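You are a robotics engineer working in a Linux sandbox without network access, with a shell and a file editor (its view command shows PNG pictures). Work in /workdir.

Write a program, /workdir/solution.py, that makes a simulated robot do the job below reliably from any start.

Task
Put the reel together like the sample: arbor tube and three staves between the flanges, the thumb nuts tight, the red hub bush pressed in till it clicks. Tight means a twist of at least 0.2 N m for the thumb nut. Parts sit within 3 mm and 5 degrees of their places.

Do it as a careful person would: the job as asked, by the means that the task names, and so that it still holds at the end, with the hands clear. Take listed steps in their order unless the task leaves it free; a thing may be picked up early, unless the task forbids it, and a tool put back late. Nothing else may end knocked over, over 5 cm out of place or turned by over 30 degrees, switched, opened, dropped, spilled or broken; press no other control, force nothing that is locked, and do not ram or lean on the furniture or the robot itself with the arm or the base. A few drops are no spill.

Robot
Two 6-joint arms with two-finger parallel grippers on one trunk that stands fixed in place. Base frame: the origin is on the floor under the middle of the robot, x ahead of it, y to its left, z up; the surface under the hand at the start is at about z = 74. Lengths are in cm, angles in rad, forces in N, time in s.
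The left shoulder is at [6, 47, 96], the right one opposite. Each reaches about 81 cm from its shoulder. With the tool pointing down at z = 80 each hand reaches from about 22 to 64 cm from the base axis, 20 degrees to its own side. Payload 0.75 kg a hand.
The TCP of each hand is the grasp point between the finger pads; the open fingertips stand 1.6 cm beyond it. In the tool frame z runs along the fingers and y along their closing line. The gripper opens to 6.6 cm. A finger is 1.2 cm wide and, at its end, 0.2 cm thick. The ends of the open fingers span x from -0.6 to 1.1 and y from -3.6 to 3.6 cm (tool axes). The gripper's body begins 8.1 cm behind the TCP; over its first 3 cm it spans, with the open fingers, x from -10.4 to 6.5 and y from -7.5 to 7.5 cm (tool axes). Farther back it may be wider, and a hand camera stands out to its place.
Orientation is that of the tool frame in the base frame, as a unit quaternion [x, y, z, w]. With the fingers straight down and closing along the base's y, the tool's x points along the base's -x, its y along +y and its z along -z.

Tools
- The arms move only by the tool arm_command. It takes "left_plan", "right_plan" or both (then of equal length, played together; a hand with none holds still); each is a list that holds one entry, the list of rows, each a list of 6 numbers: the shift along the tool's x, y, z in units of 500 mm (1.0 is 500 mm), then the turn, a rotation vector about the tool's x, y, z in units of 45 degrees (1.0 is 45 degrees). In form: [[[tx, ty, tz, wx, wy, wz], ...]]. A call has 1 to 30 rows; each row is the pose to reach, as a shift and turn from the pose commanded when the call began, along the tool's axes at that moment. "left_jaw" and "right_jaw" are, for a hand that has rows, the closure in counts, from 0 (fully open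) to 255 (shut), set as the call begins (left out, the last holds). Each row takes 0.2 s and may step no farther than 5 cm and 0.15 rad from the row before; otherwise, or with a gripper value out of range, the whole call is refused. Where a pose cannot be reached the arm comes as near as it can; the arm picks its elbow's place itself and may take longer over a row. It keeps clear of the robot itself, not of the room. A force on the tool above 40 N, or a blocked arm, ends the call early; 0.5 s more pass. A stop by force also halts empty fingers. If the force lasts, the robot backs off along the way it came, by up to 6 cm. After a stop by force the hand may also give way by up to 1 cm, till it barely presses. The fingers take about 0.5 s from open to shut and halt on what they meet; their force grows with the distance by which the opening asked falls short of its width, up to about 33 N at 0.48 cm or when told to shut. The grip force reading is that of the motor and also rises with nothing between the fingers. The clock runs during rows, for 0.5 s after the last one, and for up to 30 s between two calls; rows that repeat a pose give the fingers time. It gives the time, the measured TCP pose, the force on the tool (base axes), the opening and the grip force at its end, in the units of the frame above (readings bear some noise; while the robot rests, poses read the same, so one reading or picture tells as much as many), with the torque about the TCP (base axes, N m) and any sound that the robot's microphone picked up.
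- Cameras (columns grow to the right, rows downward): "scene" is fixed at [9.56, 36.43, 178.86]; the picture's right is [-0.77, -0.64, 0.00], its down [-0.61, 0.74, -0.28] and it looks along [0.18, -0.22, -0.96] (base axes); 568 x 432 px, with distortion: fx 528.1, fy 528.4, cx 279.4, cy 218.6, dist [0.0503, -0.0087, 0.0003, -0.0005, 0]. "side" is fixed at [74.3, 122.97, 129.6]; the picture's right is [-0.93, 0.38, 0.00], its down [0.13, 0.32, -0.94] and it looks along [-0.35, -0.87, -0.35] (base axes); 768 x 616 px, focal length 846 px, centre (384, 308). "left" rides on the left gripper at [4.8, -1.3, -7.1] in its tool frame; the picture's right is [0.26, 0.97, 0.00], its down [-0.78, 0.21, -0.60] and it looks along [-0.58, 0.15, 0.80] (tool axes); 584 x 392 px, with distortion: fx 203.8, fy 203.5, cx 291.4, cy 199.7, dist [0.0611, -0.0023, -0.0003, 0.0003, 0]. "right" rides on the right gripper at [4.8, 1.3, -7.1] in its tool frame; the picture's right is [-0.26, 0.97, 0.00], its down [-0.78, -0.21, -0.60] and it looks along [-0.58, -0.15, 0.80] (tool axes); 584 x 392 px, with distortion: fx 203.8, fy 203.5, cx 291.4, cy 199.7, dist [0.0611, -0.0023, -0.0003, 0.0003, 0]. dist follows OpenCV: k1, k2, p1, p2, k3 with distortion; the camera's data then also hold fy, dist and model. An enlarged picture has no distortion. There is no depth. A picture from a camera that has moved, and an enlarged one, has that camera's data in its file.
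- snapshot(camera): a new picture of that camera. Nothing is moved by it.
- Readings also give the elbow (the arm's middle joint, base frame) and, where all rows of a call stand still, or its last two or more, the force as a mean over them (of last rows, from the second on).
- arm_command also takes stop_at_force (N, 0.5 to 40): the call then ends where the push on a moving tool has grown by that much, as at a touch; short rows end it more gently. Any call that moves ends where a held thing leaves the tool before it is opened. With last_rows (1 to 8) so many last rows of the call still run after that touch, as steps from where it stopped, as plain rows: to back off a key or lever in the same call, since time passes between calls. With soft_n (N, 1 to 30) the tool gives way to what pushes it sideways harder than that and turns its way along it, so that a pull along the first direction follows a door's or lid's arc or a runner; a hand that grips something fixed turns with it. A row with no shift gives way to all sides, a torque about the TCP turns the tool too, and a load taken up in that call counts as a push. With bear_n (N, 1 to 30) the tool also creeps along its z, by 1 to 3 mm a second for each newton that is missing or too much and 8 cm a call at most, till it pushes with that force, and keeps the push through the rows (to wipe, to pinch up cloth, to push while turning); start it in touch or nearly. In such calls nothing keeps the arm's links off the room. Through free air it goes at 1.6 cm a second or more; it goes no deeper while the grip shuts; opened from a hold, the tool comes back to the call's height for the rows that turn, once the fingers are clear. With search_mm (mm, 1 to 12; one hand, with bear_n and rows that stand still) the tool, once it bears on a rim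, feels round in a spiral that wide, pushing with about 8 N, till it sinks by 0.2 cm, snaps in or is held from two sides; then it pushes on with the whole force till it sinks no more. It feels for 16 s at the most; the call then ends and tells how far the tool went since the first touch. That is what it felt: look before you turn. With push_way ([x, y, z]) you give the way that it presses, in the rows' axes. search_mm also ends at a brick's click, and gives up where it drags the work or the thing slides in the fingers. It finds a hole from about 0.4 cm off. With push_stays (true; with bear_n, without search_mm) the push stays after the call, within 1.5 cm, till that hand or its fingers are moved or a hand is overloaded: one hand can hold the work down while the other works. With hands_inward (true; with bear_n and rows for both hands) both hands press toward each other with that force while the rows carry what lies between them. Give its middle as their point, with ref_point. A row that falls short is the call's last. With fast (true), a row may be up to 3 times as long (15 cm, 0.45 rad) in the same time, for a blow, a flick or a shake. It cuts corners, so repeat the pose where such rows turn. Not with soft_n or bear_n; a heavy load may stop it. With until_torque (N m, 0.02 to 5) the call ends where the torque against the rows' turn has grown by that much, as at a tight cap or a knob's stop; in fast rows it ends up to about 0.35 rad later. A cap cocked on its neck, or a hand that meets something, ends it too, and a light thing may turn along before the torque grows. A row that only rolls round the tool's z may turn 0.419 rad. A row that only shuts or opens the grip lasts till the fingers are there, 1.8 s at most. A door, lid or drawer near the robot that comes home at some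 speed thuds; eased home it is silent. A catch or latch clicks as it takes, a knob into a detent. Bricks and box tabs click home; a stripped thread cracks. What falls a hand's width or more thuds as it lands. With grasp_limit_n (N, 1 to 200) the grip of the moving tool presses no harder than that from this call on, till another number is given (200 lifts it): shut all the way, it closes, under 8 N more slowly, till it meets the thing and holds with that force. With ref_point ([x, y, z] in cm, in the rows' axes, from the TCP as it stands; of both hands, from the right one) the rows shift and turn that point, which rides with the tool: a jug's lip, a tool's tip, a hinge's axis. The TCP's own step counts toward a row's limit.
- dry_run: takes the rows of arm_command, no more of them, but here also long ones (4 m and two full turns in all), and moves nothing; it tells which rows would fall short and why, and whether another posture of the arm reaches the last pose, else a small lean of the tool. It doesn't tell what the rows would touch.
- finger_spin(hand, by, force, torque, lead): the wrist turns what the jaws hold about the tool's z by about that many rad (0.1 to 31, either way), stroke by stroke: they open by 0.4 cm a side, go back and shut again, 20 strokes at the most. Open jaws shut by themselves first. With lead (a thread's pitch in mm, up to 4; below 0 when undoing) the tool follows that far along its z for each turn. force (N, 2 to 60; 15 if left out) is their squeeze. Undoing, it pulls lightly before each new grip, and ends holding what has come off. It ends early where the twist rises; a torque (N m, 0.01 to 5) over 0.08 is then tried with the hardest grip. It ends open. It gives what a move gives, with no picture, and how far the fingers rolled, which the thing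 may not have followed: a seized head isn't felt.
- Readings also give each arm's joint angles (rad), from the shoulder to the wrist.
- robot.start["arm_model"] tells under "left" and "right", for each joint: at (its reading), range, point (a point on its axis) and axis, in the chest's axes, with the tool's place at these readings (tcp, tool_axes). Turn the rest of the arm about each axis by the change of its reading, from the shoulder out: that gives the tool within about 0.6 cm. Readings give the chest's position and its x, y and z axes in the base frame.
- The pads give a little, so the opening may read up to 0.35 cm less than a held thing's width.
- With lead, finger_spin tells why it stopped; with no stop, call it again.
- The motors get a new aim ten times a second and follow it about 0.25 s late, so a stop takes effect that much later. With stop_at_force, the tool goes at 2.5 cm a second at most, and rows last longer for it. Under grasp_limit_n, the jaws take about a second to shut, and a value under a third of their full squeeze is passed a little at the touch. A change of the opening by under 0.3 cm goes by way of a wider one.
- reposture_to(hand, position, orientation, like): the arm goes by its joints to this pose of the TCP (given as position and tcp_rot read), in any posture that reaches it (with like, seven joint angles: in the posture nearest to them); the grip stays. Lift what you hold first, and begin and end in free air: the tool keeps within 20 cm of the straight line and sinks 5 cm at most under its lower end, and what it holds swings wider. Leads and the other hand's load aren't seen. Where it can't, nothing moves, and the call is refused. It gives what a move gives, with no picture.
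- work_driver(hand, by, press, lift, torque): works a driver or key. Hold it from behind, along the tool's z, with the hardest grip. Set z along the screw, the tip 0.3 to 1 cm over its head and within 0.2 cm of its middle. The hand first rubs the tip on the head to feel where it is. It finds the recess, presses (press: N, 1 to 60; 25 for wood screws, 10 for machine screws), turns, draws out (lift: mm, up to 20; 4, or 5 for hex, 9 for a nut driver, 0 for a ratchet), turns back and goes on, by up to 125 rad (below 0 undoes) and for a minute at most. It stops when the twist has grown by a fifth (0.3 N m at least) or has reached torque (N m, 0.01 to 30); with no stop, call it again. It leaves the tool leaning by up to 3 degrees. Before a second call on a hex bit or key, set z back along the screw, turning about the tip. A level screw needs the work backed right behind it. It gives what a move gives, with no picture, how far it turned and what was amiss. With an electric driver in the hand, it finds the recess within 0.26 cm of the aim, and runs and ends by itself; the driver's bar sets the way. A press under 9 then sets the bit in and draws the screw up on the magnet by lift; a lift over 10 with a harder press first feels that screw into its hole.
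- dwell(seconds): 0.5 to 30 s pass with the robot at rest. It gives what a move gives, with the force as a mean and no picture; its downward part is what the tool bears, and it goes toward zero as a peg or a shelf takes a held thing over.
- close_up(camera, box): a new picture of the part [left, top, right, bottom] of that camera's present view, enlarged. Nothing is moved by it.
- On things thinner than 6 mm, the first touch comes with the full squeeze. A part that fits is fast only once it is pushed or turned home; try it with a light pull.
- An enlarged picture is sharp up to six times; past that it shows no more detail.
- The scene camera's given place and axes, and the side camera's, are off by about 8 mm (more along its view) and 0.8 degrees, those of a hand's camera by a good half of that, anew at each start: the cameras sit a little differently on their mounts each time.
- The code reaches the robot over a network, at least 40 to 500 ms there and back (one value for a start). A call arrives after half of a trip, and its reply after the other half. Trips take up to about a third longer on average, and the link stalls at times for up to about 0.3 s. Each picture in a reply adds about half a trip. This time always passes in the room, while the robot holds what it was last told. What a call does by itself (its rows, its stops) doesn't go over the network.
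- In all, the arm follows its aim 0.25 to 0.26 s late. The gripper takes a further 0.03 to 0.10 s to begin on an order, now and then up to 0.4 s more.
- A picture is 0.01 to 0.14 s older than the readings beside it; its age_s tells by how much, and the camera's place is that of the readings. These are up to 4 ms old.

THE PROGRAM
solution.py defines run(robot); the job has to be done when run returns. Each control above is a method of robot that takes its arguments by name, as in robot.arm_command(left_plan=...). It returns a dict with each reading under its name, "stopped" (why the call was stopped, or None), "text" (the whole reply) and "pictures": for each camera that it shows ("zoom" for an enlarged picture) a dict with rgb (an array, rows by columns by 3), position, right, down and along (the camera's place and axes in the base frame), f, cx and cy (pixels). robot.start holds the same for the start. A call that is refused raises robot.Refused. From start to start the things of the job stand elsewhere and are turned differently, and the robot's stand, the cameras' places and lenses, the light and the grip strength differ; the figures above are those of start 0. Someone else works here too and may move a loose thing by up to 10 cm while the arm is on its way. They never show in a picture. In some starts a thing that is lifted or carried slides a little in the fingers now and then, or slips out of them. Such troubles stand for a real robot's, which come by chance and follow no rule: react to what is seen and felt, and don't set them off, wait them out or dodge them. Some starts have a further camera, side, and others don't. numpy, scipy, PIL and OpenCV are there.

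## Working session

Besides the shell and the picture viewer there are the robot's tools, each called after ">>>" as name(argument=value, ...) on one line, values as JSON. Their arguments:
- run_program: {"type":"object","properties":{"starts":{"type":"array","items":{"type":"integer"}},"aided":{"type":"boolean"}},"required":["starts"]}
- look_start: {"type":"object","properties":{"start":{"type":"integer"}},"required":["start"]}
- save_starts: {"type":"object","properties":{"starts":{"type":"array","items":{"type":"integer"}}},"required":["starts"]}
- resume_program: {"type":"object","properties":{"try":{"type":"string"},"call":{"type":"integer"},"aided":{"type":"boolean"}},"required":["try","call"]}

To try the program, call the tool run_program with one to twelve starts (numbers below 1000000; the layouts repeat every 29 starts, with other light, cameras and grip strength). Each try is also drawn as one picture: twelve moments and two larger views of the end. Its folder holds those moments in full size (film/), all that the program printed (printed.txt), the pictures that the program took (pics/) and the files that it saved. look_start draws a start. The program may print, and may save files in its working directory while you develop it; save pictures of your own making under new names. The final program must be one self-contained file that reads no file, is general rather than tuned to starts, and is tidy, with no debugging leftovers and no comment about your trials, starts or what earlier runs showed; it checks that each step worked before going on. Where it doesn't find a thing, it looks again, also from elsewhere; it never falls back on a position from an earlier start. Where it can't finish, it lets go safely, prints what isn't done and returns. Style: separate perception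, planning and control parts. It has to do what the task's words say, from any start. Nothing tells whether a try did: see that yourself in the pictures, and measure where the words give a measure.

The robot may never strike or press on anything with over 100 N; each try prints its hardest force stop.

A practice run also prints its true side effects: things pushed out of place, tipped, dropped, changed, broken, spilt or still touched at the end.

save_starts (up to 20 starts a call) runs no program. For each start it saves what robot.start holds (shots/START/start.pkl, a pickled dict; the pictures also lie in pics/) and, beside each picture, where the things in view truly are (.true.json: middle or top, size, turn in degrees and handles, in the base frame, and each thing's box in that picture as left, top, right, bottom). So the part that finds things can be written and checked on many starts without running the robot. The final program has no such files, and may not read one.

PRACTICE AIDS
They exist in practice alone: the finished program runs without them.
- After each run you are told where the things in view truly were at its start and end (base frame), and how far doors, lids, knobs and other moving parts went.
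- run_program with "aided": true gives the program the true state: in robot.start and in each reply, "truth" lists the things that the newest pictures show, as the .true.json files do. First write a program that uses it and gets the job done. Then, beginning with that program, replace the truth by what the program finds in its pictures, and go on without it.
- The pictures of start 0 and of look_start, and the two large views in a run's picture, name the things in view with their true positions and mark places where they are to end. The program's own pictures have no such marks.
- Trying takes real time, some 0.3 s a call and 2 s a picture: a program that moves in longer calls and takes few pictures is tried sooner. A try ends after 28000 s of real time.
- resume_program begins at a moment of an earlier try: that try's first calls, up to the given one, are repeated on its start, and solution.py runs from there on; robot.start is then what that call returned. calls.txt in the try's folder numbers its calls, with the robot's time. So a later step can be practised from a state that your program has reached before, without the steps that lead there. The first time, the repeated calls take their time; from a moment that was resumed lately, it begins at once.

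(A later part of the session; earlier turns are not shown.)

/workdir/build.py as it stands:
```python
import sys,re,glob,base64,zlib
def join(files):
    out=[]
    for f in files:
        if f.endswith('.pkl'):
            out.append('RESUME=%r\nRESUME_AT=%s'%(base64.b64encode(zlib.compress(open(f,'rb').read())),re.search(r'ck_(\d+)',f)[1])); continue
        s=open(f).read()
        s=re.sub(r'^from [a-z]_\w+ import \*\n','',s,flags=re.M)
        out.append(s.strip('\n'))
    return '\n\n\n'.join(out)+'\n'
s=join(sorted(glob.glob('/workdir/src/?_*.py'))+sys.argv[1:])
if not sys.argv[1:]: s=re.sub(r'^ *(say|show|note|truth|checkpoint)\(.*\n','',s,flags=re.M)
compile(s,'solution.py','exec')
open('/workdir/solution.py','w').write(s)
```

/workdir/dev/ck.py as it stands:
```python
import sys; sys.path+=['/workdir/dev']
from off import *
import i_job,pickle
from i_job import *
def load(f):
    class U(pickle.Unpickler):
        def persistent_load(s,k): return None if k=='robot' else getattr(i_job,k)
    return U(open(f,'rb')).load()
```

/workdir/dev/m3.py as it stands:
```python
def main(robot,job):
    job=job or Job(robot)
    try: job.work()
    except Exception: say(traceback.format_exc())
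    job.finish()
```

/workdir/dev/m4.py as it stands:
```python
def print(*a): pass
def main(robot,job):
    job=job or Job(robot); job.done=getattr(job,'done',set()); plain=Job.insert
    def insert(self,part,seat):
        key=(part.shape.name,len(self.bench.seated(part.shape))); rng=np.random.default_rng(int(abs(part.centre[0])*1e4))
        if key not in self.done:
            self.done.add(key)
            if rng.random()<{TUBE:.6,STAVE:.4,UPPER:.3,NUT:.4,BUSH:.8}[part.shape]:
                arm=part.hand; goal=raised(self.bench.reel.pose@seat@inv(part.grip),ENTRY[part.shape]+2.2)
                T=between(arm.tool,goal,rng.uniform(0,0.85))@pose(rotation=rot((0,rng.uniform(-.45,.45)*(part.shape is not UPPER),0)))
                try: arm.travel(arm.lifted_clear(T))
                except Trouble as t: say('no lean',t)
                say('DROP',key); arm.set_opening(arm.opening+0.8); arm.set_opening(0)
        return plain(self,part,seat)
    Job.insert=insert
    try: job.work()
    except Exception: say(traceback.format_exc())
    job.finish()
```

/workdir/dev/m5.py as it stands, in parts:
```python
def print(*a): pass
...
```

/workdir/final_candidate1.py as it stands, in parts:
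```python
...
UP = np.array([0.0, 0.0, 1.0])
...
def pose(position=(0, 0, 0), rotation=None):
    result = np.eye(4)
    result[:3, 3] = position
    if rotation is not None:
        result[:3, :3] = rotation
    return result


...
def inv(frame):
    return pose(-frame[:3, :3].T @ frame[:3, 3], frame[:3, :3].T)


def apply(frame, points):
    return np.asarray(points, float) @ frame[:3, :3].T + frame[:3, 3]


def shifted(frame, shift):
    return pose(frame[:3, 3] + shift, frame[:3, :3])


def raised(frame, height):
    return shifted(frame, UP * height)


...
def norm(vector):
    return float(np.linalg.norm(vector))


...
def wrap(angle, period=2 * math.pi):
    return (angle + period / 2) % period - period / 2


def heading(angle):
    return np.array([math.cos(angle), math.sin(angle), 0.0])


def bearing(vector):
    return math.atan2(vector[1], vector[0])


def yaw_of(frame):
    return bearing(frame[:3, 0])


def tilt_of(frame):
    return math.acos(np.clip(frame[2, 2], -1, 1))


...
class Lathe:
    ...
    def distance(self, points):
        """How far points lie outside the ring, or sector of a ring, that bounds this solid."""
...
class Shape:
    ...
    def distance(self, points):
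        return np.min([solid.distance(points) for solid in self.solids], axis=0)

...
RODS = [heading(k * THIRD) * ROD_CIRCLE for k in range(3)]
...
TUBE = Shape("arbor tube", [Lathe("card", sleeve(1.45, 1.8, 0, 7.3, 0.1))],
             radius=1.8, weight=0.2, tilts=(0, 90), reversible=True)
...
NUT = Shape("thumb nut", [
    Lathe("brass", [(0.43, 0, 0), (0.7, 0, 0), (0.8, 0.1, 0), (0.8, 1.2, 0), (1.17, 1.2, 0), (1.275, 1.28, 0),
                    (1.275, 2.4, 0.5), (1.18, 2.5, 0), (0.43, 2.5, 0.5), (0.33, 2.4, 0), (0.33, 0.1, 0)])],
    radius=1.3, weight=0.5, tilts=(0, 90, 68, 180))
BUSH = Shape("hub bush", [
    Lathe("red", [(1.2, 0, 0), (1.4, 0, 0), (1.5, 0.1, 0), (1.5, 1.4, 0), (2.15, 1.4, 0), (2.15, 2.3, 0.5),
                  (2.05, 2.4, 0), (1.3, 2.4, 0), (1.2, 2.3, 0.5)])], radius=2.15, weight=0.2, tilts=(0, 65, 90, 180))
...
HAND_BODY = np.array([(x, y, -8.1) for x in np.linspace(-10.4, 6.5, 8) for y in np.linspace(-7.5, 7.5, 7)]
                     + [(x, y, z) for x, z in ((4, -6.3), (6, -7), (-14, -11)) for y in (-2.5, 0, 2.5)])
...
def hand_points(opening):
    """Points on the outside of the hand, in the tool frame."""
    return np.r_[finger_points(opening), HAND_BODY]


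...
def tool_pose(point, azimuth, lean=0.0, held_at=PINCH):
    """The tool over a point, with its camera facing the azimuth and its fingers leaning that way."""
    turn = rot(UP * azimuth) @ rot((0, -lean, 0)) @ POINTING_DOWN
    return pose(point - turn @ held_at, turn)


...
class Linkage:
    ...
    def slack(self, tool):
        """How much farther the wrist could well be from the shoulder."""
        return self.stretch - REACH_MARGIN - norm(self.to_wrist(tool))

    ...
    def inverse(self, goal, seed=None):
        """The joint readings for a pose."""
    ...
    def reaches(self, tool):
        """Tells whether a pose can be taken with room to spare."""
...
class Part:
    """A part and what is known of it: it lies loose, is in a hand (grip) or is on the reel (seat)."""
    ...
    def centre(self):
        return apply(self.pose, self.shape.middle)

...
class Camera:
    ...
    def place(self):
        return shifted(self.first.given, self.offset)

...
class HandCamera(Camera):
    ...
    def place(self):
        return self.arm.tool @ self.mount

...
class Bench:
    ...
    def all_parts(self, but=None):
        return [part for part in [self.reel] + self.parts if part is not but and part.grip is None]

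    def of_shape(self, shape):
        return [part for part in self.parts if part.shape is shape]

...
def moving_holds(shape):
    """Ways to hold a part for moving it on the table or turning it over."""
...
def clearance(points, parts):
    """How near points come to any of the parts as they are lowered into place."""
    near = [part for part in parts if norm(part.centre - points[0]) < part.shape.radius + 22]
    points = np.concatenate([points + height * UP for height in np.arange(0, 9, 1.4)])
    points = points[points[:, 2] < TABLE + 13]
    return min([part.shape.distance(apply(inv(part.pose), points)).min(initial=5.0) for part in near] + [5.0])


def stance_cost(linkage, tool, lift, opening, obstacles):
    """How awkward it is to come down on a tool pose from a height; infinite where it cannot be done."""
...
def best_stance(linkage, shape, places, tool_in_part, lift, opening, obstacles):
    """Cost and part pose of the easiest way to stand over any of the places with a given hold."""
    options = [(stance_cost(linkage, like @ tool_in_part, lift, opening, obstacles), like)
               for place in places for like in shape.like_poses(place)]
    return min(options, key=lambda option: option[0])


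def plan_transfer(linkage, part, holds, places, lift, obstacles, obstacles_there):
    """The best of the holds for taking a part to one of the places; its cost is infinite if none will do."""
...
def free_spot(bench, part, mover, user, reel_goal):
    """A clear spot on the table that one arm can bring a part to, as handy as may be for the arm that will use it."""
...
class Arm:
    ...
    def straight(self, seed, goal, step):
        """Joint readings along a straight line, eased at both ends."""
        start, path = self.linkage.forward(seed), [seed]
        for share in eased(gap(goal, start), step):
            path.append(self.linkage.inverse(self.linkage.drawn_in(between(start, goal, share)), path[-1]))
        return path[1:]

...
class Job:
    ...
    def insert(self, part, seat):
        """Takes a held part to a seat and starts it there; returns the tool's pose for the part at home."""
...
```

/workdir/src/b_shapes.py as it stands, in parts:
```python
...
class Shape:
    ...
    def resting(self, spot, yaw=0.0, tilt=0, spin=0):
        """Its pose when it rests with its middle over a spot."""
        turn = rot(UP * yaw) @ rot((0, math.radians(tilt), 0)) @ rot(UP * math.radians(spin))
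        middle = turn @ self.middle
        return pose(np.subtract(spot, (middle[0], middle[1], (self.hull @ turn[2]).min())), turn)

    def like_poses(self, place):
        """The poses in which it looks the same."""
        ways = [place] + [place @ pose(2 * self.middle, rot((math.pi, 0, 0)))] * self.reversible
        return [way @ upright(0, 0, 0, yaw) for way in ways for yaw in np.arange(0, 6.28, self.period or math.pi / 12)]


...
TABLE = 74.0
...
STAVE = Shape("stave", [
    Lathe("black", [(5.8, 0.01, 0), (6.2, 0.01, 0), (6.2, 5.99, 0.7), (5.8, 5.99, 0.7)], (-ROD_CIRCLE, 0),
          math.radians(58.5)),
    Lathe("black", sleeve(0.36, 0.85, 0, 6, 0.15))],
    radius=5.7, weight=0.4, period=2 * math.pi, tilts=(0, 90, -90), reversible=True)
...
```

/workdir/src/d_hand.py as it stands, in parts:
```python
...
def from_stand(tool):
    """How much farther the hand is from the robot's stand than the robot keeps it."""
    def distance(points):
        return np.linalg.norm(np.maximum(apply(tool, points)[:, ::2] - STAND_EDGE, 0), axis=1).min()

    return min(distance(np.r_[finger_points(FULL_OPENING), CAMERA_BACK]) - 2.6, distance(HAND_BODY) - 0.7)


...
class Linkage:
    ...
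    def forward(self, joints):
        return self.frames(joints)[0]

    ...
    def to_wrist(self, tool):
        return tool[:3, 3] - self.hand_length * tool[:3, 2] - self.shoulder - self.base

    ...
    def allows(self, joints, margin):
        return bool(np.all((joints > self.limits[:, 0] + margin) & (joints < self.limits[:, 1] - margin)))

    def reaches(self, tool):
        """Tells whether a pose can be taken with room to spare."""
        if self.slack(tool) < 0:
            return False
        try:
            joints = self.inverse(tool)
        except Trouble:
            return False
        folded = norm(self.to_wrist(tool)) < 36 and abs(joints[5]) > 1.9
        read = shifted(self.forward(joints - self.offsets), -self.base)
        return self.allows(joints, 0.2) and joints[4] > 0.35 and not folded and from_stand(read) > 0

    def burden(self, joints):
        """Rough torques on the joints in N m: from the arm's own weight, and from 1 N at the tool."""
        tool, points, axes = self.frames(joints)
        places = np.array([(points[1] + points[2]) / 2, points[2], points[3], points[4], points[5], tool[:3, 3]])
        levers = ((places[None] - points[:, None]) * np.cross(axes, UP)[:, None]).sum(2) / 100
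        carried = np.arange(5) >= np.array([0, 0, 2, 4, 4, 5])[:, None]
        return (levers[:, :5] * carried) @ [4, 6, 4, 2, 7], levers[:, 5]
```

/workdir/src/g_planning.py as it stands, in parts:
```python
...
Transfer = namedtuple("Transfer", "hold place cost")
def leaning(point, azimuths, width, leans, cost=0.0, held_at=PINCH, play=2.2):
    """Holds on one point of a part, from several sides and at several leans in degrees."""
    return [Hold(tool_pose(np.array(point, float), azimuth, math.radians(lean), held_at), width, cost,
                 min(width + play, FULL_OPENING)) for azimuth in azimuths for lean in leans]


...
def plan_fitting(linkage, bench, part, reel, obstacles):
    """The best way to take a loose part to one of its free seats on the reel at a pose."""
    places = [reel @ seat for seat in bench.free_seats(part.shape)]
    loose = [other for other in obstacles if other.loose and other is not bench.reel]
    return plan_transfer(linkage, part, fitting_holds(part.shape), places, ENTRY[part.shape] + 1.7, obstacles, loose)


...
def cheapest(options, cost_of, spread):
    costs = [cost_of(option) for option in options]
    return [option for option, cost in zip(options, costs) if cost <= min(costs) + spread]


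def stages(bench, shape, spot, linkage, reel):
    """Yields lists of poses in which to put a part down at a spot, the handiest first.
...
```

```bash
cd /workdir && cp final_candidate1.py solution.py; for r in runs/037_*; do echo $r; grep -E "DROP|TROUBLE|RESULT|Error" $r/log.txt | cut -c1-110; done
```

```text
runs/037_start203
[117] DROP ('arbor tube', 0)
[119] TROUBLE the arbor tube has slipped out
[140] TROUBLE the hand does not get to the arbor tube
[260] DROP ('stave', 1)
[262] TROUBLE the stave has slipped out
[279] TROUBLE the stave is not where it was
[326] TROUBLE the stave is not where it was
[367] TROUBLE the stave cannot be reached
[378] TROUBLE the stave cannot be reached
[388] TROUBLE the stave cannot be reached
[398] TROUBLE the stave cannot be reached
[408] TROUBLE the stave cannot be reached
[418] TROUBLE the stave cannot be reached
[428] TROUBLE the stave cannot be reached
[438] TROUBLE the stave cannot be reached
[448] TROUBLE the stave cannot be reached
[458] TROUBLE the stave cannot be reached
[458] RESULT ['fit the stave', 'fit the upper flange', 'fit the thumb nut', 'fit the thumb nut', 'fit the thum
runs/037_start206
[112] DROP ('arbor tube', 0)
[114] TROUBLE the arbor tube has slipped out
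[211] TROUBLE there is no way to take the arbor tube to the reel
[307] TROUBLE there is no way to take the arbor tube to the reel
[406] TROUBLE there is no way to take the arbor tube to the reel
[501] TROUBLE there is no way to take the arbor tube to the reel
[597] TROUBLE there is no way to take the arbor tube to the reel
[667] TROUBLE the right arm stopped in row 13 (right hand): the held thing left the tool; the commanded pose i
[765] TROUBLE there is no way to take the arbor tube to the reel
[863] TROUBLE there is no way to take the arbor tube to the reel
[935] TROUBLE the arbor tube has slipped out
[941] RESULT ['fit the arbor tube', 'fit the stave', 'fit the stave', 'fit the stave', 'fit the upper flange',
runs/037_start208
[84] DROP ('arbor tube', 0)
[86] TROUBLE the arbor tube has slipped out
[239] DROP ('stave', 2)
[241] TROUBLE the stave has slipped out
[442] DROP ('thumb nut', 1)
[444] TROUBLE the thumb nut has slipped out
[815] RESULT []
runs/037_start211
[168] DROP ('stave', 1)
[170] TROUBLE the stave has slipped out
[187] TROUBLE the stave is not where it was
[234] TROUBLE the stave is not where it was
[278] TROUBLE the stave cannot be reached
[289] TROUBLE the stave cannot be reached
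[299] TROUBLE the stave cannot be reached
[309] TROUBLE the stave cannot be reached
[319] TROUBLE the stave cannot be reached
[329] TROUBLE the stave cannot be reached
[339] TROUBLE the stave cannot be reached
[349] TROUBLE the stave cannot be reached
[359] TROUBLE the stave cannot be reached
[369] TROUBLE the stave cannot be reached
[369] RESULT ['fit the stave', 'fit the upper flange', 'fit the thumb nut', 'fit the thumb nut', 'fit the thum
runs/037_start215
[81] DROP ('arbor tube', 0)
[83] TROUBLE the arbor tube has slipped out
[118] TROUBLE the stave is not where it was
[151] TROUBLE the arbor tube cannot be reached
[180] TROUBLE the arbor tube cannot be reached
[209] TROUBLE the arbor tube cannot be reached
[238] TROUBLE the arbor tube cannot be reached
[267] TROUBLE the arbor tube cannot be reached
[296] TROUBLE the arbor tube cannot be reached
[325] TROUBLE the arbor tube cannot be reached
[354] TROUBLE the arbor tube cannot be reached
[354] RESULT ['fit the arbor tube', 'fit the stave', 'fit the stave', 'fit the stave', 'fit the upper flange',
runs/037_start219
[97] DROP ('arbor tube', 0)
[99] TROUBLE the arbor tube has slipped out
[687] DROP ('hub bush', 0)
[689] TROUBLE the hub bush has slipped out
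[734] RESULT []
```

```bash
cd /workdir && cat src/g_planning.py; for a in 203 211; do grep -E "STOCK|move|DROP|TROUBLE" runs/037_start$a/log.txt | sed "s/, 0.0)//g; s/[(),']//g; s/ nut.*//" | cut -c1-200 | head -14 | tail -9; done
```

```text
from f_sight import *
# ======================================================================
# Planning
# ======================================================================

Hold = namedtuple("Hold", "tool width cost opening")
Transfer = namedtuple("Transfer", "hold place cost")


def leaning(point, azimuths, width, leans, cost=0.0, held_at=PINCH, play=2.2):
    """Holds on one point of a part, from several sides and at several leans in degrees."""
    return [Hold(tool_pose(np.array(point, float), azimuth, math.radians(lean), held_at), width, cost,
                 min(width + play, FULL_OPENING)) for azimuth in azimuths for lean in leans]


def fitting_holds(shape):
    """Ways to hold a part for putting it on the reel, with the tool's pose in the part's frame."""
    leans = (0, 8, 16, 24, 32)
    if shape is STAVE:
        return leaning((0.175, 0, 4.4), (-math.pi / 2, math.pi / 2), 2.05, leans + (-10,))
    if shape is UPPER:
        return leaning(UP * 1.65, np.arange(8) * math.pi / 12, 4.5, leans)
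    if shape is NUT:
        return leaning(UP * 1.0, [0], 2.55, [0], held_at=PINCH * UP)
    return leaning(UP * {TUBE: 5.6, BUSH: 1.75}[shape], [0], 2 * shape.radius, leans)


def moving_holds(shape):
    """Ways to hold a part for moving it on the table or turning it over."""
    leans, all_round = range(0, 49, 8), range(-180, 180, 6)
    if shape is UPPER:
        return leaning(UP * 1.65, np.arange(8) * math.pi / 12, 4.5, leans)
    if shape is not STAVE:
        return leaning(UP * {TUBE: 5.4, NUT: 1.8, BUSH: 1.85}[shape], [0], 2 * shape.radius, all_round)
    holds = leaning((0.175, 0, 4.4), (-math.pi / 2, math.pi / 2), 2.05, leans)
    for angle in (-0.85, -0.55, 0.55, 0.85):
        on_wall = 6 * heading(angle) + (-ROD_CIRCLE, 0, 4.0)
        holds += leaning(on_wall, (angle - math.pi / 2, angle + math.pi / 2), 0.4, leans, 5.0)
    for sense, azimuth in ((1, 0), (-1, math.pi)):
        holds += leaning((-0.05, 0, 4.4), [azimuth], 1.7, sense * np.arange(36, 91, 6), 2.0, play=1.3)
    for sense, lean in itertools.product((1, -1), range(-140, -39, 10)):
        across = pose((0.45, 0, 3), rot((sense * math.pi / 2, 0, 0)))
        holds.append(Hold(across @ tool_pose(np.zeros(3), 0, math.radians(lean)), 6.0, 2.0, FULL_OPENING))
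    return holds


def clearance(points, parts):
    """How near points come to any of the parts as they are lowered into place."""
    near = [part for part in parts if norm(part.centre - points[0]) < part.shape.radius + 22]
    points = np.concatenate([points + height * UP for height in np.arange(0, 9, 1.4)])
    points = points[points[:, 2] < TABLE + 13]
    return min([part.shape.distance(apply(inv(part.pose), points)).min(initial=5.0) for part in near] + [5.0])


def stance_cost(linkage, tool, lift, opening, obstacles):
    """How awkward it is to come down on a tool pose from a height; infinite where it cannot be done."""
    if tool[2, 2] > -0.5 or abs(tool[2, 1]) > 0.25:
        return math.inf
    slack = min(linkage.slack(tool), linkage.slack(raised(tool, lift)))
    if slack < 0 or apply(tool, HAND_BODY)[:, 2].min() < TABLE + 1.2:
        return math.inf
    room = clearance(apply(tool, hand_points(opening)), obstacles)
    if room < 0.3 or not linkage.reaches(tool):
        return math.inf
    twist = wrap(azimuth_of(tool) - bearing(linkage.to_wrist(tool)))
    lean = -math.asin(tool[2, 0])
    repeats = sum(norm(gap(tool, tried) * np.repeat([1, 6], 3)) < 2 for tried in linkage.tried)
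    return (0.5 * twist ** 2 + 3 * max(lean, -2 * lean) + 30 * abs(tool[2, 1]) + 4 * max(2 - room, 0)
            + 0.3 * max(3 - slack, 0) + 2 * max(1.5 - from_stand(tool), 0) + 1.5 * repeats)


def best_stance(linkage, shape, places, tool_in_part, lift, opening, obstacles):
    """Cost and part pose of the easiest way to stand over any of the places with a given hold."""
    options = [(stance_cost(linkage, like @ tool_in_part, lift, opening, obstacles), like)
               for place in places for like in shape.like_poses(place)]
    return min(options, key=lambda option: option[0])


def plan_transfer(linkage, part, holds, places, lift, obstacles, obstacles_there):
    """The best of the holds for taking a part to one of the places; its cost is infinite if none will do."""
    best = Transfer(None, None, math.inf)
    picks = [(*best_stance(linkage, part.shape, [part.pose], hold.tool, 4.0, hold.opening, obstacles), hold)
             for hold in holds]
    for cost, like, hold in sorted(picks, key=lambda pick: pick[0]):
        if hold.cost + cost < best.cost:
            opening = hold.width + 1.4
            placing, place = best_stance(linkage, part.shape, places, hold.tool, lift, opening, obstacles_there)
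            if hold.cost + cost + placing < best.cost:
                same = inv(part.pose) @ like
                best = Transfer(hold._replace(tool=same @ hold.tool), place @ inv(same), hold.cost + cost + placing)
    return best


def plan_fitting(linkage, bench, part, reel, obstacles):
    """The best way to take a loose part to one of its free seats on the reel at a pose."""
    places = [reel @ seat for seat in bench.free_seats(part.shape)]
    loose = [other for other in obstacles if other.loose and other is not bench.reel]
    return plan_transfer(linkage, part, fitting_holds(part.shape), places, ENTRY[part.shape] + 1.7, obstacles, loose)


def work_margin(right, left, reel):
    """How much reach both arms have to spare for their work on the reel at a pose."""
    tools = [tool_pose(apply(reel, rod) + UP * (ROD_TOP + 6.5), 0, held_at=PINCH * UP) for rod in RODS]
    middle = reel[:3, 3] + UP * (ROD_TOP + 3)
    slanted = tool_pose(middle, bearing(middle - left.shoulder), math.radians(30))
    return min([right.slack(tool) - 0.4 for tool in tools] + [left.slack(slanted)])


def distance_to_way(part, start, end):
    """How far a part stands from the straight way between two points on the table."""
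    points, way = (apply(part.pose, part.shape.hull) - start)[:, :2], (end - start)[:2]
    shares = np.clip(points @ way / max(way @ way, 1e-6), 0, 1)
    return np.linalg.norm(points - np.outer(shares, way), axis=1).min()


def plan_work_spot(bench, right, left):
    """Where to draw the reel so that both arms can work on it, and the parts that are in the way."""
    options, start = [], bench.reel.pose[:3, 3]
    loose = [part for part in bench.parts if part.loose]
    for x, y in itertools.product(np.arange(26, 60, 1.0), np.arange(-22, 8, 1.0)):
        place = upright(x, y, TABLE, yaw_of(bench.reel.pose))
        spot, inside = place[:3, 3], bench.from_edge((x, y))
        if inside > 6.5 and work_margin(right, left, place) > 0.4:
            blockers = [part for part in loose if distance_to_way(part, start, spot) < LOWER.radius + 0.8
                        or distance_to_way(part, spot, spot) < LOWER.radius + (3.5 if part.shape is NUT else 2.0)]
            cost = (0.2 * norm(spot - start) + 8 * len(blockers) + np.interp(inside, (6.5, 8.5, 11), (12, 2.5, 0))
                    + np.interp(work_margin(right, left, place), (0.4, 1.3, 3), (12, 1.7, 0)))
            options.append((cost, place, blockers))
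    if not options:
        raise Trouble("there is no place where both arms reach the reel")
    return min(options, key=lambda option: option[0])[1:]


def plan_drag(linkage, bench, shift):
    """Cost and hold for drawing the reel by a shift: on the end of a rod, or on the nut that sits there."""
    options = []
    loose = [part for part in bench.parts if part.loose]
    for rod in RODS:
        height, width = (8.5 if bench.seated(UPPER) else 7.9), 0.58
        if any(norm(nut.seat[:2, 3] - rod[:2]) < 1 for nut in bench.seated(NUT)):
            height, width = STACK_TOP + 1.8, 2.55
        leading = unit(bench.reel.pose[:3, :3] @ rod) @ unit(shift)
        for hold in leaning(rod + UP * height, np.arange(24) * math.pi / 12, width, range(0, 57, 8), play=1.6):
            tool = bench.reel.pose @ hold.tool
            cost = stance_cost(linkage, tool, 4.0, hold.opening, loose + bench.seated(UPPER))
            if cost < math.inf:
                cost += stance_cost(linkage, shifted(tool, shift), 4.0, hold.opening, loose) - 6 * leading
            options.append((cost, hold))
    return min(options, key=lambda option: option[0])


def free_spot(bench, part, mover, user, reel_goal):
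    """A clear spot on the table that one arm can bring a part to, as handy as may be for the arm that will use it."""
    others = np.concatenate([apply(other.pose, other.shape.hull)[:, :2] for other in bench.all_parts(part)])
    way = np.linspace(bench.reel.pose[:2, 3], reel_goal[:2, 3], 12)
    discs = np.r_[way, [other.centre[:2] for other in bench.all_parts(part) if other.shape in (LOWER, UPPER)]]
    options = []
    for distance, angle in itertools.product(np.arange(36, 63, 2.0), np.arange(-1.6, 1.6, 0.05)):
        spot = (mover.shoulder + distance * heading(angle)) * [1, 1, 0] + UP * TABLE
        room = min(np.linalg.norm(others - spot[:2], axis=1).min(), bench.from_edge(spot),
                   np.linalg.norm(discs - spot[:2], axis=1).min() - LOWER.radius - 1.5) - part.shape.radius
        far = max(norm((spot - user.shoulder)[:2]) - 52, 0)
        wanted = 5.0 if part.standing else 10.0
        cost = 0.03 * norm(spot - part.centre) + 0.7 * far - min(room, wanted) + 20 * max(1.5 - room, 0)
        options.append((cost, spot))
    return min(options, key=lambda option: option[0])[1]


def cheapest(options, cost_of, spread):
    costs = [cost_of(option) for option in options]
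    return [option for option, cost in zip(options, costs) if cost <= min(costs) + spread]


def stages(bench, shape, spot, linkage, reel):
    """Yields lists of poses in which to put a part down at a spot, the handiest first.

    It may stand ready to be fitted, lie ready to be stood up, or be about to topple onto its side.
    """
    yaws = bearing(spot - linkage.shoulder) + np.arange(12) * math.pi / 6
    standing = [shape.resting(spot, yaw) for yaw in (yaws if shape is STAVE else [0])]
    yield cheapest(standing, lambda place: plan_fitting(linkage, bench, Part(shape, place), reel, []).cost, 0.6)
    yield standing
    if 90 in shape.tilts:
        yaws = cheapest(yaws, lambda yaw: plan_transfer(linkage, Part(shape, shape.resting(spot, yaw, 90)),
                                                        moving_holds(shape), standing, 3.5, [], []).cost, 2.0)
        yield [shape.resting(spot, yaw, 90) for yaw in yaws]
        toppling = [(90, -80), (90, 80)] if shape is STAVE else [(108, 0)]
        yield [shape.resting(spot, yaw, *stance) for yaw in np.arange(12) * math.pi / 6 for stance in toppling]
        yield [shape.resting(spot, yaw, tilt) for yaw in yaws for tilt in shape.tilts]


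def plan_move(bench, part, mover, user, reel):
    """One move that leaves a part handier than it is."""
    shape, spot, obstacles = part.shape, free_spot(bench, part, mover, user, reel), bench.all_parts(part)
    for places in stages(bench, shape, spot, user, reel):
        plan = plan_transfer(mover, part, moving_holds(shape), places, 3.5, obstacles, obstacles)
        if plan.hold:
            break
    return plan


def calibration_poses(linkage, target):
    """Yields tool poses in differing postures from which the hand's camera sees a point on the table."""
    toward, distance = bearing(target - linkage.shoulder), norm((target - linkage.shoulder)[:2])
    views = ((12, 0, 22, 0), (8, 0.25, 18, 0), (4, 0.1, 22, -0.7), (4, -0.1, 16, 0.7), (8, -0.25, 20, 0),
             (30, -0.1, 16, 0), (24, 0.1, 30, 0))
    for short, aside, height, twist in views:
        radius = min(distance, 62) - short
        point = (linkage.shoulder + radius * heading(toward + aside)) * [1, 1, 0] + UP * (TABLE + height)
        sight = target - point
        azimuth = toward + np.clip(wrap(bearing(sight) - toward) + twist, -1.5, 1.5)
        yield tool_pose(point, azimuth, np.clip(math.atan2(sight @ heading(azimuth) + 5, height + 8) - 0.4, 0, 0.7))


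def watching_pose(linkage, reel):
    """A tool pose beside the reel from which the hand's camera overlooks it."""
    toward = bearing(reel[:3, 3] - linkage.shoulder)
    return tool_pose(reel[:3, 3] - 17 * heading(toward) + 15 * UP, toward + 0.2, 0.25)


def lookouts(linkage):
    """Tool poses from which the hand's camera looks straight down on the table."""
    inward = -math.copysign(1, linkage.shoulder[1])
    return [tool_pose(linkage.shoulder + distance * heading(inward * angle) + height * UP, inward * angle, 0.6)
            for distance, angle, height in ((46, 0.9, -2), (42, 0.3, 4), (62, 0.6, 4))]
[135] STOCK [ange 28.9 -0.7 74.4 ange 36.0 43.2 74.4 bush 25.3 26.2 75.2 tube 39.2 -10.2 75.8 1.57 tave 41.3 -28.0 77.0 tave 54.7 -8.3 77.0 tave 40.8 -16.7 77.0 
[135] move arbor tube 1.57 0.0 [ 41. -40.  74.] 3.6
[140] TROUBLE the hand does not get to the arbor tube
[158] STOCK [ange 29.3 -0.3 74.4 ange 36.0 43.2 74.4 bush 25.3 26.2 75.2 tube 39.2 -10.2 75.8 1.57 tave 41.3 -28.0 77.0 tave 54.7 -8.3 77.0 tave 40.8 -16.7 77.0 
[158] move arbor tube 1.57 1.57 [ 38. -41.  76.] 3.6
[179] move arbor tube 1.57 0.0 [ 41. -40.  74.] 3.6
[260] DROP stave 1
[262] TROUBLE the stave has slipped out
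[277] STOCK [ange 29.3 -0.4 75.0 ange 36.0 43.2 74.4 bush 25.3 26.2 75.2 tave 54.7 -8.3 77.0 tave 38.8 -17.3 75.2 1.57 
[185] STOCK [ange 38.6 -7.4 75.0 ange 46.6 28.9 74.4 bush 36.1 12.5 75.2 tave 61.0 -18.9 77.0 tave 50.0 -19.5 75.2 1.56 
[187] TROUBLE the stave is not where it was
[202] STOCK [ange 38.6 -7.4 75.0 ange 46.6 28.9 74.4 bush 36.1 12.5 75.2 tave 66.8 -12.4 77.0 tave 50.0 -19.5 75.2 1.56 
[202] move stave 1.56 1.57 [ 55. -44.  75.] 1.7
[216] move stave 1.57 3.14 [ 58. -42.  80.] 1.7
[234] TROUBLE the stave is not where it was
[250] STOCK [ange 38.6 -7.4 75.0 ange 46.6 28.9 74.4 bush 36.1 12.5 75.2 tave 58.1 -42.0 77.0 tave 66.8 -12.4 77.0 
[278] TROUBLE the stave cannot be reached
[289] STOCK [ange 38.6 -7.4 75.0 ange 46.6 28.9 74.4 bush 36.1 12.5 75.2 tave 66.8 -12.4 77.0 
```

```bash
cd /workdir && cat > /tmp/t.py <<'E'
import sys; sys.path+=['/workdir/dev','/workdir/src','/workdir']
from ck import *
for run in ('203','211'):
    f=sorted(glob.glob(f'runs/037_start{run}/ck_*.pkl'),key=lambda f:int(f.split('_')[-1][:-4]))[-1]
    job=load(f); b=job.bench; L=job.right.linkage
    p=[p for p in b.of_shape(STAVE) if p.loose][0]
    print(p.centre.round(1),norm((p.centre-L.shoulder)[:2]).round(1),'yaw rel',round(wrap(yaw_of(p.pose)-bearing(p.centre-L.shoulder)),2),L.stretch,L.hand_length)
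    R=[]
    for h in moving_holds(STAVE):
        for like in STAVE.like_poses(p.pose):
            t=like@h.tool
            if t[2,2]<-.3 and abs(t[2,1])<.25: R.append((round(L.slack(raised(t,4)),1),round(L.slack(t),1),h.width,round(math.degrees(math.acos(-t[2,2]))),L.reaches(t),round(stance_cost(L,t,4,h.opening,b.all_parts(p)),1)))
    print([tuple(map(float,r)) for r in sorted(R)[::-1][:5]])
print(L.limits)
# reach map: farthest distance per relative yaw
for yaw in np.arange(0,3.2,0.35):
    for d in np.arange(80,60,-1.0):
        spot=(L.shoulder+d*heading(.5))*[1,1,0]+UP*TABLE; P=STAVE.resting(spot,.5+yaw)
        ok=[h for h in moving_holds(STAVE) if best_stance(L,STAVE,[P],h.tool,4,h.opening,[])[0]<math.inf]
        if ok: print(round(yaw,2),d,ok[0].width,end=' | '); break
E
python /tmp/t.py; grep -n "^STAVE = " -A7 src/b_shapes.py; grep -n "def like_poses" -A32 src/b_shapes.py; grep -E "move|width|TROUBLE|refresh|rival" runs/037_start206/log.txt | awk -F'[][]' '$2>114 && $2<215' | cut -c1-100
```

```text
198:STAVE = Shape("stave", [
199-    Lathe("black", [(5.8, 0.01, 0), (6.2, 0.01, 0), (6.2, 5.99, 0.7), (5.8, 5.99, 0.7)], (-ROD_CIRCLE, 0),
200-          math.radians(58.5)),
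201-    Lathe("black", sleeve(0.36, 0.85, 0, 6, 0.15))],
202-    radius=5.7, weight=0.4, period=2 * math.pi, tilts=(0, 90, -90), reversible=True)
203-NUT = Shape("thumb nut", [
204-    Lathe("brass", [(0.43, 0, 0), (0.7, 0, 0), (0.8, 0.1, 0), (0.8, 1.2, 0), (1.17, 1.2, 0), (1.275, 1.28, 0),
205-                    (1.275, 2.4, 0.5), (1.18, 2.5, 0), (0.43, 2.5, 0.5), (0.33, 2.4, 0), (0.33, 0.1, 0)])],
148:    def like_poses(self, place):
149-        """The poses in which it looks the same."""
150-        ways = [place] + [place @ pose(2 * self.middle, rot((math.pi, 0, 0)))] * self.reversible
151-        return [way @ upright(0, 0, 0, yaw) for way in ways for yaw in np.arange(0, 6.28, self.period or math.pi / 12)]
152-
153-
154-class Hole(Lathe):
155-    """The rim of a hole in a plate: it gives edges but hides nothing."""
156-
157-    def __init__(self, radius, height, at):
158-        super().__init__("wood", [(radius, height, 1), (radius, height - 0.01, 0), (0, height - 0.01, 0)], at)
159-        self.normals = np.array([[-1.0, 0], [0, -1], [0, 1]])
160-
161-    def edges(self, eye, spacing):
162-        rows = super().edges(eye, spacing / 2)
163-        return rows[rows[:, 11] == 0]
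164-
165-    def hides(self, eye, points):
166-        return np.zeros(len(points), bool)
167-
168-
169-def sleeve(inner, outer, low, high, chamfer, crease=0.5):
170-    c = chamfer
171-    return [(inner + c, low, crease), (outer - c, low, 0), (outer, low + c, crease), (outer, high - c, crease),
172-            (outer - c, high, 0), (inner + c, high, 0), (inner, high - c, crease), (inner, low + c, 0)]
173-
174-
175-MATERIALS = ("wood", "black", "steel", "card", "brass", "red")
176-BLACK = MATERIALS.index("black")
177-TABLE = 74.0
178-PLATE = 0.9
179-ROD_CIRCLE = 5.0
180-ROD_TOP = 9.2
[130] move arbor tube 1.57 1.57 [ 54. -35.  76.] 3.6
[132] v28 refresh arbor tube 0.90 [-0.19  0.13  0.01 -0.    0.01 -0.  ]
[135] v29 refresh arbor tube 0.90 [-0.02  0.    0.02 -0.    0.    0.  ]
[142] width 3.3 3.6 32.7
[150] v31 refresh arbor tube 0.87 [ 0.09  0.06  0.01 -0.   -0.    0.  ]
[150] move arbor tube 1.57 1.57 [ 54. -35.  76.] 3.6
[152] v32 refresh arbor tube 0.88 [-0.    0.02  0.02 -0.   -0.   -0.  ]
[155] v33 refresh arbor tube 0.92 [ 0.01  0.02 -0.02  0.    0.   -0.  ]
[158] width 3.29 3.6 33.2
[166] v35 refresh arbor tube 0.87 [-0.2  -0.02  0.01 -0.   -0.   -0.  ]
[166] move arbor tube 1.57 1.57 [ 54. -35.  76.] 3.6
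[168] v36 refresh arbor tube 0.89 [ 0.   -0.    0.01  0.    0.   -0.  ]
[171] v37 refresh arbor tube 0.92 [-0.01  0.02 -0.02  0.    0.    0.  ]
[175] width 3.27 3.6 32.8
[183] v39 refresh arbor tube 0.87 [-0.14  0.25  0.01 -0.   -0.    0.  ]
[183] move arbor tube 1.57 1.57 [ 54. -35.  76.] 3.6
[185] v40 refresh arbor tube 0.89 [ 0.    0.01  0.   -0.   -0.    0.  ]
[188] v41 refresh arbor tube 0.92 [-0.01  0.02  0.    0.    0.    0.  ]
[189] width 3.29 3.6 32.8
[197] v43 refresh arbor tube 0.87 [-0.21  0.23  0.01 -0.   -0.    0.  ]
[197] move arbor tube 1.57 1.57 [ 54. -35.  76.] 3.6
[199] v44 refresh arbor tube 0.87 [ 0.    0.01 -0.   -0.   -0.   -0.  ]
[202] v45 refresh arbor tube 0.92 [-0.01  0.02 -0.01  0.    0.   -0.  ]
[203] width 3.27 3.6 32.8
[211] v47 refresh arbor tube 0.88 [-0.09  0.14  0.   -0.   -0.    0.01]
[211] TROUBLE there is no way to take the arbor tube to the reelTraceback (most recent call last):
  File "/tmp/t.py", line 7, in <module>
    print(p.centre.round(1),norm((p.centre-L.shoulder)[:2]).round(1),'yaw rel',round(wrap(yaw_of(p.pose)-bearing(p.centre-L.shoulder)),2),L.stretch,L.hand_length)
                            ^^^^^^^^^^^^^^^^^^^^^^^^^^^^^^^^^^^^^
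AttributeError: 'float' object has no attribute 'round'
```

```bash
cd /workdir && sed -i 's/norm((p.centre-L.shoulder)\[:2\]).round(1)/round(norm((p.centre-L.shoulder)[:2]),1)/; s/^print(L.limits)/print(L.limits.round(2).tolist())/' /tmp/t.py && python /tmp/t.py; cat > /tmp/t2.py <<'E'
import sys; sys.path+=['/workdir/dev','/workdir/src','/workdir']
from ck import *
job=load('runs/037_start206/ck_212.pkl'); b=job.bench; L=job.right.linkage
p=b.of_shape(TUBE)[0]; print(); print(p.centre.round(1),p.pose[:3,2].round(2),[(q.shape.name[-4:],q.centre[:2].round().tolist()) for q in b.all_parts(p)])
spot=free_spot(b,p,L,L,b.reel.pose); print(spot)
for obs in([],b.all_parts(p)):
    pl=plan_transfer(L,p,moving_holds(TUBE),[TUBE.resting(spot,0)],3.5,obs,obs); print(pl.cost)
    if pl.hold: print((p.pose@pl.hold.tool).round(2)[:3],(pl.place@pl.hold.tool).round(2)[:3]); print([clearance(apply(T@pl.hold.tool,hand_points(5)),b.all_parts(p)) for T in(p.pose,pl.place)])
E
python /tmp/t2.py
```

```text
[63.7 -5.8 77. ] 70.9 yaw rel -2.13 60.58280329628515 19.975207132843455
[(1.6, 1.5, 0.4, 48.0, 0.0, inf), (1.3, 1.2, 2.05, 48.0, 0.0, inf), (-0.4, -0.3, 2.05, 40.0, 0.0, inf), (-0.6, -0.6, 0.4, 40.0, 0.0, inf), (-1.1, -1.2, 0.4, 48.0, 0.0, inf)]
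[ 66.8 -12.4  77. ] 69.9 yaw rel -1.89 60.58958987203975 19.974098227454473
[(3.7, 3.6, 2.05, 48.0, 0.0, inf), (1.6, 1.6, 2.05, 40.0, 0.0, inf), (1.0, 0.9, 0.4, 48.0, 0.0, inf), (0.7, 0.6, 0.4, 48.0, 0.0, inf), (-0.4, -0.4, 0.4, 40.0, 0.0, inf)]
[[-3.05, 3.05], [-1.82, 1.22], [0.03, 3.11], [-3.05, 3.05], [-1.83, 2.2], [-3.05, 3.05]]
0.0 69.0 1.7 | 0.35 71.0 0.4 | 0.7 72.0 0.4 | 1.05 73.0 0.4 | 1.4 72.0 0.4 | 1.75 69.0 2.05 | 2.1 68.0 2.05 | 2.45 67.0 0.4 | 2.8 66.0 0.4 | 3.15 65.0 0.4 | 
[ 56.9 -36.5  75.8] [ 0.95 -0.31  0.  ] [('ange', [43.0, -9.0]), ('ange', [50.0, 33.0]), ('bush', [37.0, 9.0]), ('tave', [46.0, -33.0]), ('tave', [67.0, -19.0]), ('tave', [51.0, -25.0]), (' nut', [48.0, -41.0]), (' nut', [39.0, -27.0]), (' nut', [39.0, -38.0])]
[ 56.973 -36.659  74.   ]
7.555831079653592
[[ -0.56   0.31   0.77  54.39]
 [  0.18   0.95  -0.25 -35.7 ]
 [ -0.81   0.    -0.59  76.81]] [[ -0.    -1.     0.    56.97]
 [ -0.81   0.    -0.59 -35.65]
 [  0.59   0.    -0.81  80.28]]
[np.float64(0.0), np.float64(1.874762283351298)]
inf
```

```bash
cd /workdir && cat > /tmp/e.py <<'E'
import sys; sys.path.insert(0,'/workdir'); from sub import *
F='src/g_planning.py'
cut(F,'def free_spot(','    others = np.conc','''def free_spots(bench, part, mover, user, reel_goal):
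    """Clear spots on the table that one arm can bring a part to, the handiest for the arm that will use it first."""
''')
sub(F,'''        options.append((cost, spot))
    return min(options, key=lambda option: option[0])[1]
''','''        options.append((cost, room, spot))
    spots = []
    for _, room, spot in sorted(options, key=lambda option: option[0]):
        if all(norm(spot - better) > 8 and room > 1.5 for better in spots):
            spots.append(spot)
    return spots[:5]
''')
sub(F,'''if cost <= min(costs) + spread]''','''if cost < min(costs) + spread]''')
cut(F,'def stages(','def calibration_poses','''def stages(bench, part, spot, linkage, reel):
    """Yields lists of poses in which to put a part down at a spot, the handiest first.

    It may stand ready to be fitted, lie ready to be stood up, or be about to topple onto its side.
    """
    shape, others = part.shape, bench.all_parts(part)
    yaws = bearing(spot - linkage.shoulder) + np.arange(12) * math.pi / 6
    standing = [shape.resting(spot, yaw) for yaw in (yaws if shape is STAVE else [0])]

    def raising_cost(place):
        return plan_transfer(linkage, Part(shape, place), moving_holds(shape), standing, 3.5, others, others).cost

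    yield cheapest(standing, lambda place: plan_fitting(linkage, bench, Part(shape, place), reel, []).cost, 0.6)
    yield standing
    if 90 in shape.tilts:
        yield cheapest([shape.resting(spot, yaw, 90) for yaw in yaws], raising_cost, 2.0)
        toppling = [(90, -80), (90, 80)] if shape is STAVE else [(108, 0)]
        yield [shape.resting(spot, yaw, *stance) for yaw in yaws for stance in toppling]
        yield [shape.resting(spot, yaw, tilt) for yaw in yaws for tilt in shape.tilts]


def plan_move(bench, part, mover, user, reel):
    """One move that leaves a part handier than it is."""
    obstacles = bench.all_parts(part)
    holds = [hold for hold in moving_holds(part.shape) + cramped_holds(part.shape)
             if best_stance(mover, part.shape, [part.pose], hold.tool, 4.0, hold.opening, obstacles)[0] < math.inf]
    spots = free_spots(bench, part, mover, user, reel) if holds else []
    for stage in zip(*(stages(bench, part, spot, user, reel) for spot in spots)):
        for places in filter(None, stage):
            plan = plan_transfer(mover, part, holds, places, 3.5, obstacles, obstacles)
            if plan.hold:
                return plan
    return NO_TRANSFER


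''')
sub(F,'''"hold place cost")
''','''"hold place cost")
NO_TRANSFER = Transfer(None, None, math.inf)
''')
sub(F,'    best = Transfer(None, None, math.inf)\n','    best = NO_TRANSFER\n')
sub(F,'def clearance(','''def cramped_holds(shape):
    """Further holds for a round part that lies hemmed in: anywhere along it, with the fingers barely open."""
    heights = {TUBE: (3.65, 4.5, 5.4, 6.2, 6.8), NUT: (1.8,), BUSH: (1.85,)}.get(shape, ())
    return [hold for height in heights
            for hold in leaning(UP * height, [0], 2 * shape.radius, range(-180, 180, 12), 6.0, play=1.0)]


def clearance(''')
E
python /tmp/e.py; cat > /tmp/t2.py <<'E'
import sys,time; sys.path+=['/workdir/dev','/workdir/src','/workdir']
from ck import *
def rep(b,p,L):
    t=time.time(); pl=plan_move(b,p,L,L,b.reel.pose)
    print(p.centre.round(1),round(tilt_of(p.pose),2),'->',pl.hold and (pl.place[:3,3].round(),round(tilt_of(pl.place),2),pl.hold.opening,round(pl.cost,1)),'%.1fs'%(time.time()-t)); return pl
for f in('runs/037_start206/ck_212.pkl','runs/037_start215/ck_152.pkl'):
    job=load(f); b=job.bench; L=job.right.linkage; p=b.of_shape(TUBE)[0]
    for k in range(3):
        pl=rep(b,p,L)
        if not pl.hold: break
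        p.pose=pl.place
        if p.standing: break
rng=np.random.default_rng(0); n=ok=0
while n<30:
    p.pose=raised(TUBE.resting(b.reel.pose[:3,3]*[1,1,0]+[*rng.uniform(-6,6,2),TABLE],rng.uniform(0,6.3),90),1.0)
    if min(TUBE.distance(apply(inv(p.pose)@b.reel.pose,np.array(RODS)+UP*2.8)))<0.3: continue
    n+=1; obs=b.all_parts(p)
    ok=ok+np.array([any(best_stance(L,TUBE,[p.pose],h.tool,4,h.opening,obs)[0]<math.inf for h in H) for H in(moving_holds(TUBE),cramped_holds(TUBE))])
print(ok,n)
E
python /tmp/t2.py
```

```text
[ 56.9 -36.5  75.8] 1.57 -> (array([ 54., -39.,  76.]), 1.57, 5.800000000000001, np.float64(0.3)) 15.0s
[ 57.  -36.7  75.8] 1.57 -> (array([ 57., -37.,  81.]), 3.14, 5.800000000000001, np.float64(9.2)) 1.6s
[40.5 -7.2 76.3] 1.57 -> (array([ 47., -47.,  76.]), 1.57, 4.6, np.float64(18.1)) 17.3s
[ 44.  -45.1  75.8] 1.57 -> (array([ 44., -45.,  81.]), 3.14, 5.800000000000001, np.float64(7.9)) 1.8s
[29 30] 30
```

```bash
cd /workdir && cat > /tmp/e.py <<'E'
import sys; sys.path.insert(0,'/workdir'); from sub import *
sub('src/g_planning.py','leans, all_round = range(0, 49, 8)','leans, all_round = range(0, 57, 8)')
sub('src/d_hand.py','''        return self.allows(joints, 0.2) and joints[4] > 0.35 and''','''        least_bend = 0.35 if self.slack(tool) > 4 else 0.16
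        return self.allows(joints, 0.2) and joints[4] > least_bend and''')
sub('src/d_hand.py','''"""Tells whether a pose can be taken with room to spare."""''','''"""Tells whether a pose can be taken with room to spare; only at full stretch may the wrist be near straight."""''')
E
python /tmp/e.py; python /tmp/t.py | tail -1; echo; ls runs/037_start2{03,11,15,06}/ck_* | sed 's/runs.037_start//' | tr '\n' ' '; python build.py dev/devkit.py dev/m4.py runs/037_start211/ck_279.pkl
```

```text
0.0 69.0 1.7 | 0.35 71.0 0.4 | 0.7 74.0 0.4 | 1.05 74.0 0.4 | 1.4 72.0 0.4 | 1.75 69.0 2.05 | 2.1 68.0 2.05 | 2.45 67.0 0.4 | 2.8 67.0 0.4 | 3.15 65.0 0.4 | 
203/ck_1.pkl 203/ck_120.pkl 203/ck_141.pkl 203/ck_224.pkl 203/ck_250.pkl 203/ck_263.pkl 203/ck_280.pkl 203/ck_327.pkl 203/ck_367.pkl 203/ck_368.pkl 203/ck_379.pkl 203/ck_389.pkl 203/ck_399.pkl 203/ck_409.pkl 203/ck_419.pkl 203/ck_429.pkl 203/ck_439.pkl 203/ck_449.pkl 206/ck_1.pkl 206/ck_115.pkl 206/ck_212.pkl 206/ck_308.pkl 206/ck_407.pkl 206/ck_502.pkl 206/ck_598.pkl 206/ck_668.pkl 206/ck_766.pkl 206/ck_864.pkl 211/ck_1.pkl 211/ck_133.pkl 211/ck_160.pkl 211/ck_171.pkl 211/ck_188.pkl 211/ck_235.pkl 211/ck_278.pkl 211/ck_279.pkl 211/ck_290.pkl 211/ck_300.pkl 211/ck_310.pkl 211/ck_320.pkl 211/ck_330.pkl 211/ck_340.pkl 211/ck_350.pkl 211/ck_360.pkl 215/ck_1.pkl 215/ck_119.pkl 215/ck_152.pkl 215/ck_181.pkl 215/ck_210.pkl 215/ck_239.pkl 215/ck_268.pkl 215/ck_297.pkl 215/ck_326.pkl 215/ck_84.pkl 
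```

```bash
cd /workdir && cat > /tmp/t3.py <<'E'
import sys; sys.path+=['/workdir/dev','/workdir/src','/workdir']
from ck import *
job=load('runs/037_start211/ck_279.pkl'); L=job.right.linkage; print(L.shoulder)
for lean in (40,48,56,64,72,80):
    row=[]
    for d in (66,68,70,72,74,76,78):
        t=tool_pose((L.shoulder+d*heading(.5))*[1,1,0]+UP*78.2,.5,math.radians(lean))
        try: j=L.inverse(t); s='%5.2f %5.2f'%(j[3],j[4])
        except Trouble:
            try: j=L.inverse(t,np.array([.5,1,.6,0,0,0])); s='%5.2f*%5.2f'%(j[3],j[4])
            except Trouble: j=np.zeros(6); s='   --   '
        row.append('%4.1f %s %4.2f'%(L.slack(t),s,j[1]))
    print(lean,' | '.join(row),apply(t,HAND_BODY)[:,2].min().round(1))
E
python /tmp/t3.py
```

```text
[  5.99 -46.99  96.01]
40  6.3  0.01  0.38 0.90 |  4.3  0.01  0.45 0.97 |  2.3  0.01  0.54 1.05 |  0.3  0.01  0.66 1.17 | -1.7    --    0.00 | -3.7    --    0.00 | -5.7    --    0.00 80.9
48  8.4  0.01  0.13 0.87 |  6.4  0.01  0.20 0.93 |  4.4  0.01  0.27 1.00 |  2.4  0.01  0.36 1.08 |  0.4    --    0.00 | -1.6    --    0.00 | -3.6    --    0.00 79.5
56 10.0  0.01*-0.11 0.87 |  8.0  0.01*-0.05 0.93 |  6.0 -0.00* 0.02 0.99 |  4.0  0.01* 0.10 1.06 |  2.1  0.01  0.20 1.14 |  0.1    --    0.00 | -1.9    --    0.00 78.1
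64 11.1  0.01*-0.34 0.90 |  9.2  0.01*-0.27 0.95 |  7.2  0.01*-0.21 1.00 |  5.2  0.01*-0.13 1.06 |  3.2  0.01*-0.05 1.13 |  1.3    --    0.00 | -0.7    --    0.00 76.7
72 11.7  0.01*-0.55 0.95 |  9.8  0.01*-0.49 0.99 |  7.8  0.01*-0.42 1.04 |  5.9  0.01*-0.35 1.09 |  3.9  0.01*-0.27 1.16 |  1.9    --    0.00 | -0.0    --    0.00 75.2
80 11.7  0.01*-0.76 1.01 |  9.8  0.01*-0.69 1.05 |  7.8  0.01*-0.62 1.09 |  5.9  0.01*-0.55 1.15 |  4.0    --    0.00 |  2.0    --    0.00 |  0.1    --    0.00 73.7
```

```bash
cd /workdir && grep -n "reaches(" src/*.py | cut -c1-110; cat > /tmp/e.py <<'E'
import sys; sys.path.insert(0,'/workdir'); from sub import *
cut('src/d_hand.py','    def reaches(self','    def burden','''    def strain(self, tool):
        """0 for a pose with room to spare, 1 near a limit or with the wrist almost straight, infinite out of reach."""
        if self.slack(tool) < 0:
            return math.inf
        try:
            joints = self.inverse(tool)
        except Trouble:
            return math.inf
        folded = norm(self.to_wrist(tool)) < 36 and abs(joints[5]) > 1.9
        if folded or from_stand(shifted(self.forward(joints - self.offsets), -self.base)) < 0:
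            return math.inf
        if self.allows(joints, 0.2) and joints[4] > 0.35:
            return 0.0
        if self.slack(tool) < 7 and self.allows(joints, [0.2, 0.06, 0.2, 0.2, 0.2, 0.2]) and joints[4] > 0.16:
            return 1.0
        return math.inf

''')
sub('src/g_planning.py','''    if room < 0.3 or not linkage.reaches(tool):
''','''    if room < 0.3:
''')
sub('src/g_planning.py',''' + 1.5 * repeats)''',''' + 1.5 * repeats + 12 * linkage.strain(tool))''')
E
python /tmp/e.py; sed -i 's/L.reaches(t)/L.strain(t)/' /tmp/t.py; python /tmp/t.py | tail -1; python build.py dev/devkit.py dev/m3.py runs/037_start211/ck_279.pkl
```

```text
src/d_hand.py:169:    def reaches(self, tool):
src/g_planning.py:71:    if room < 0.3 or not linkage.reaches(tool):
0.0 74.0 1.7 | 0.35 74.0 0.4 | 0.7 77.0 0.4 | 1.05 77.0 0.4 | 1.4 75.0 0.4 | 1.75 74.0 2.05 | 2.1 71.0 2.05 | 2.45 71.0 0.4 | 2.8 70.0 0.4 | 3.15 68.0 0.4 | 
```

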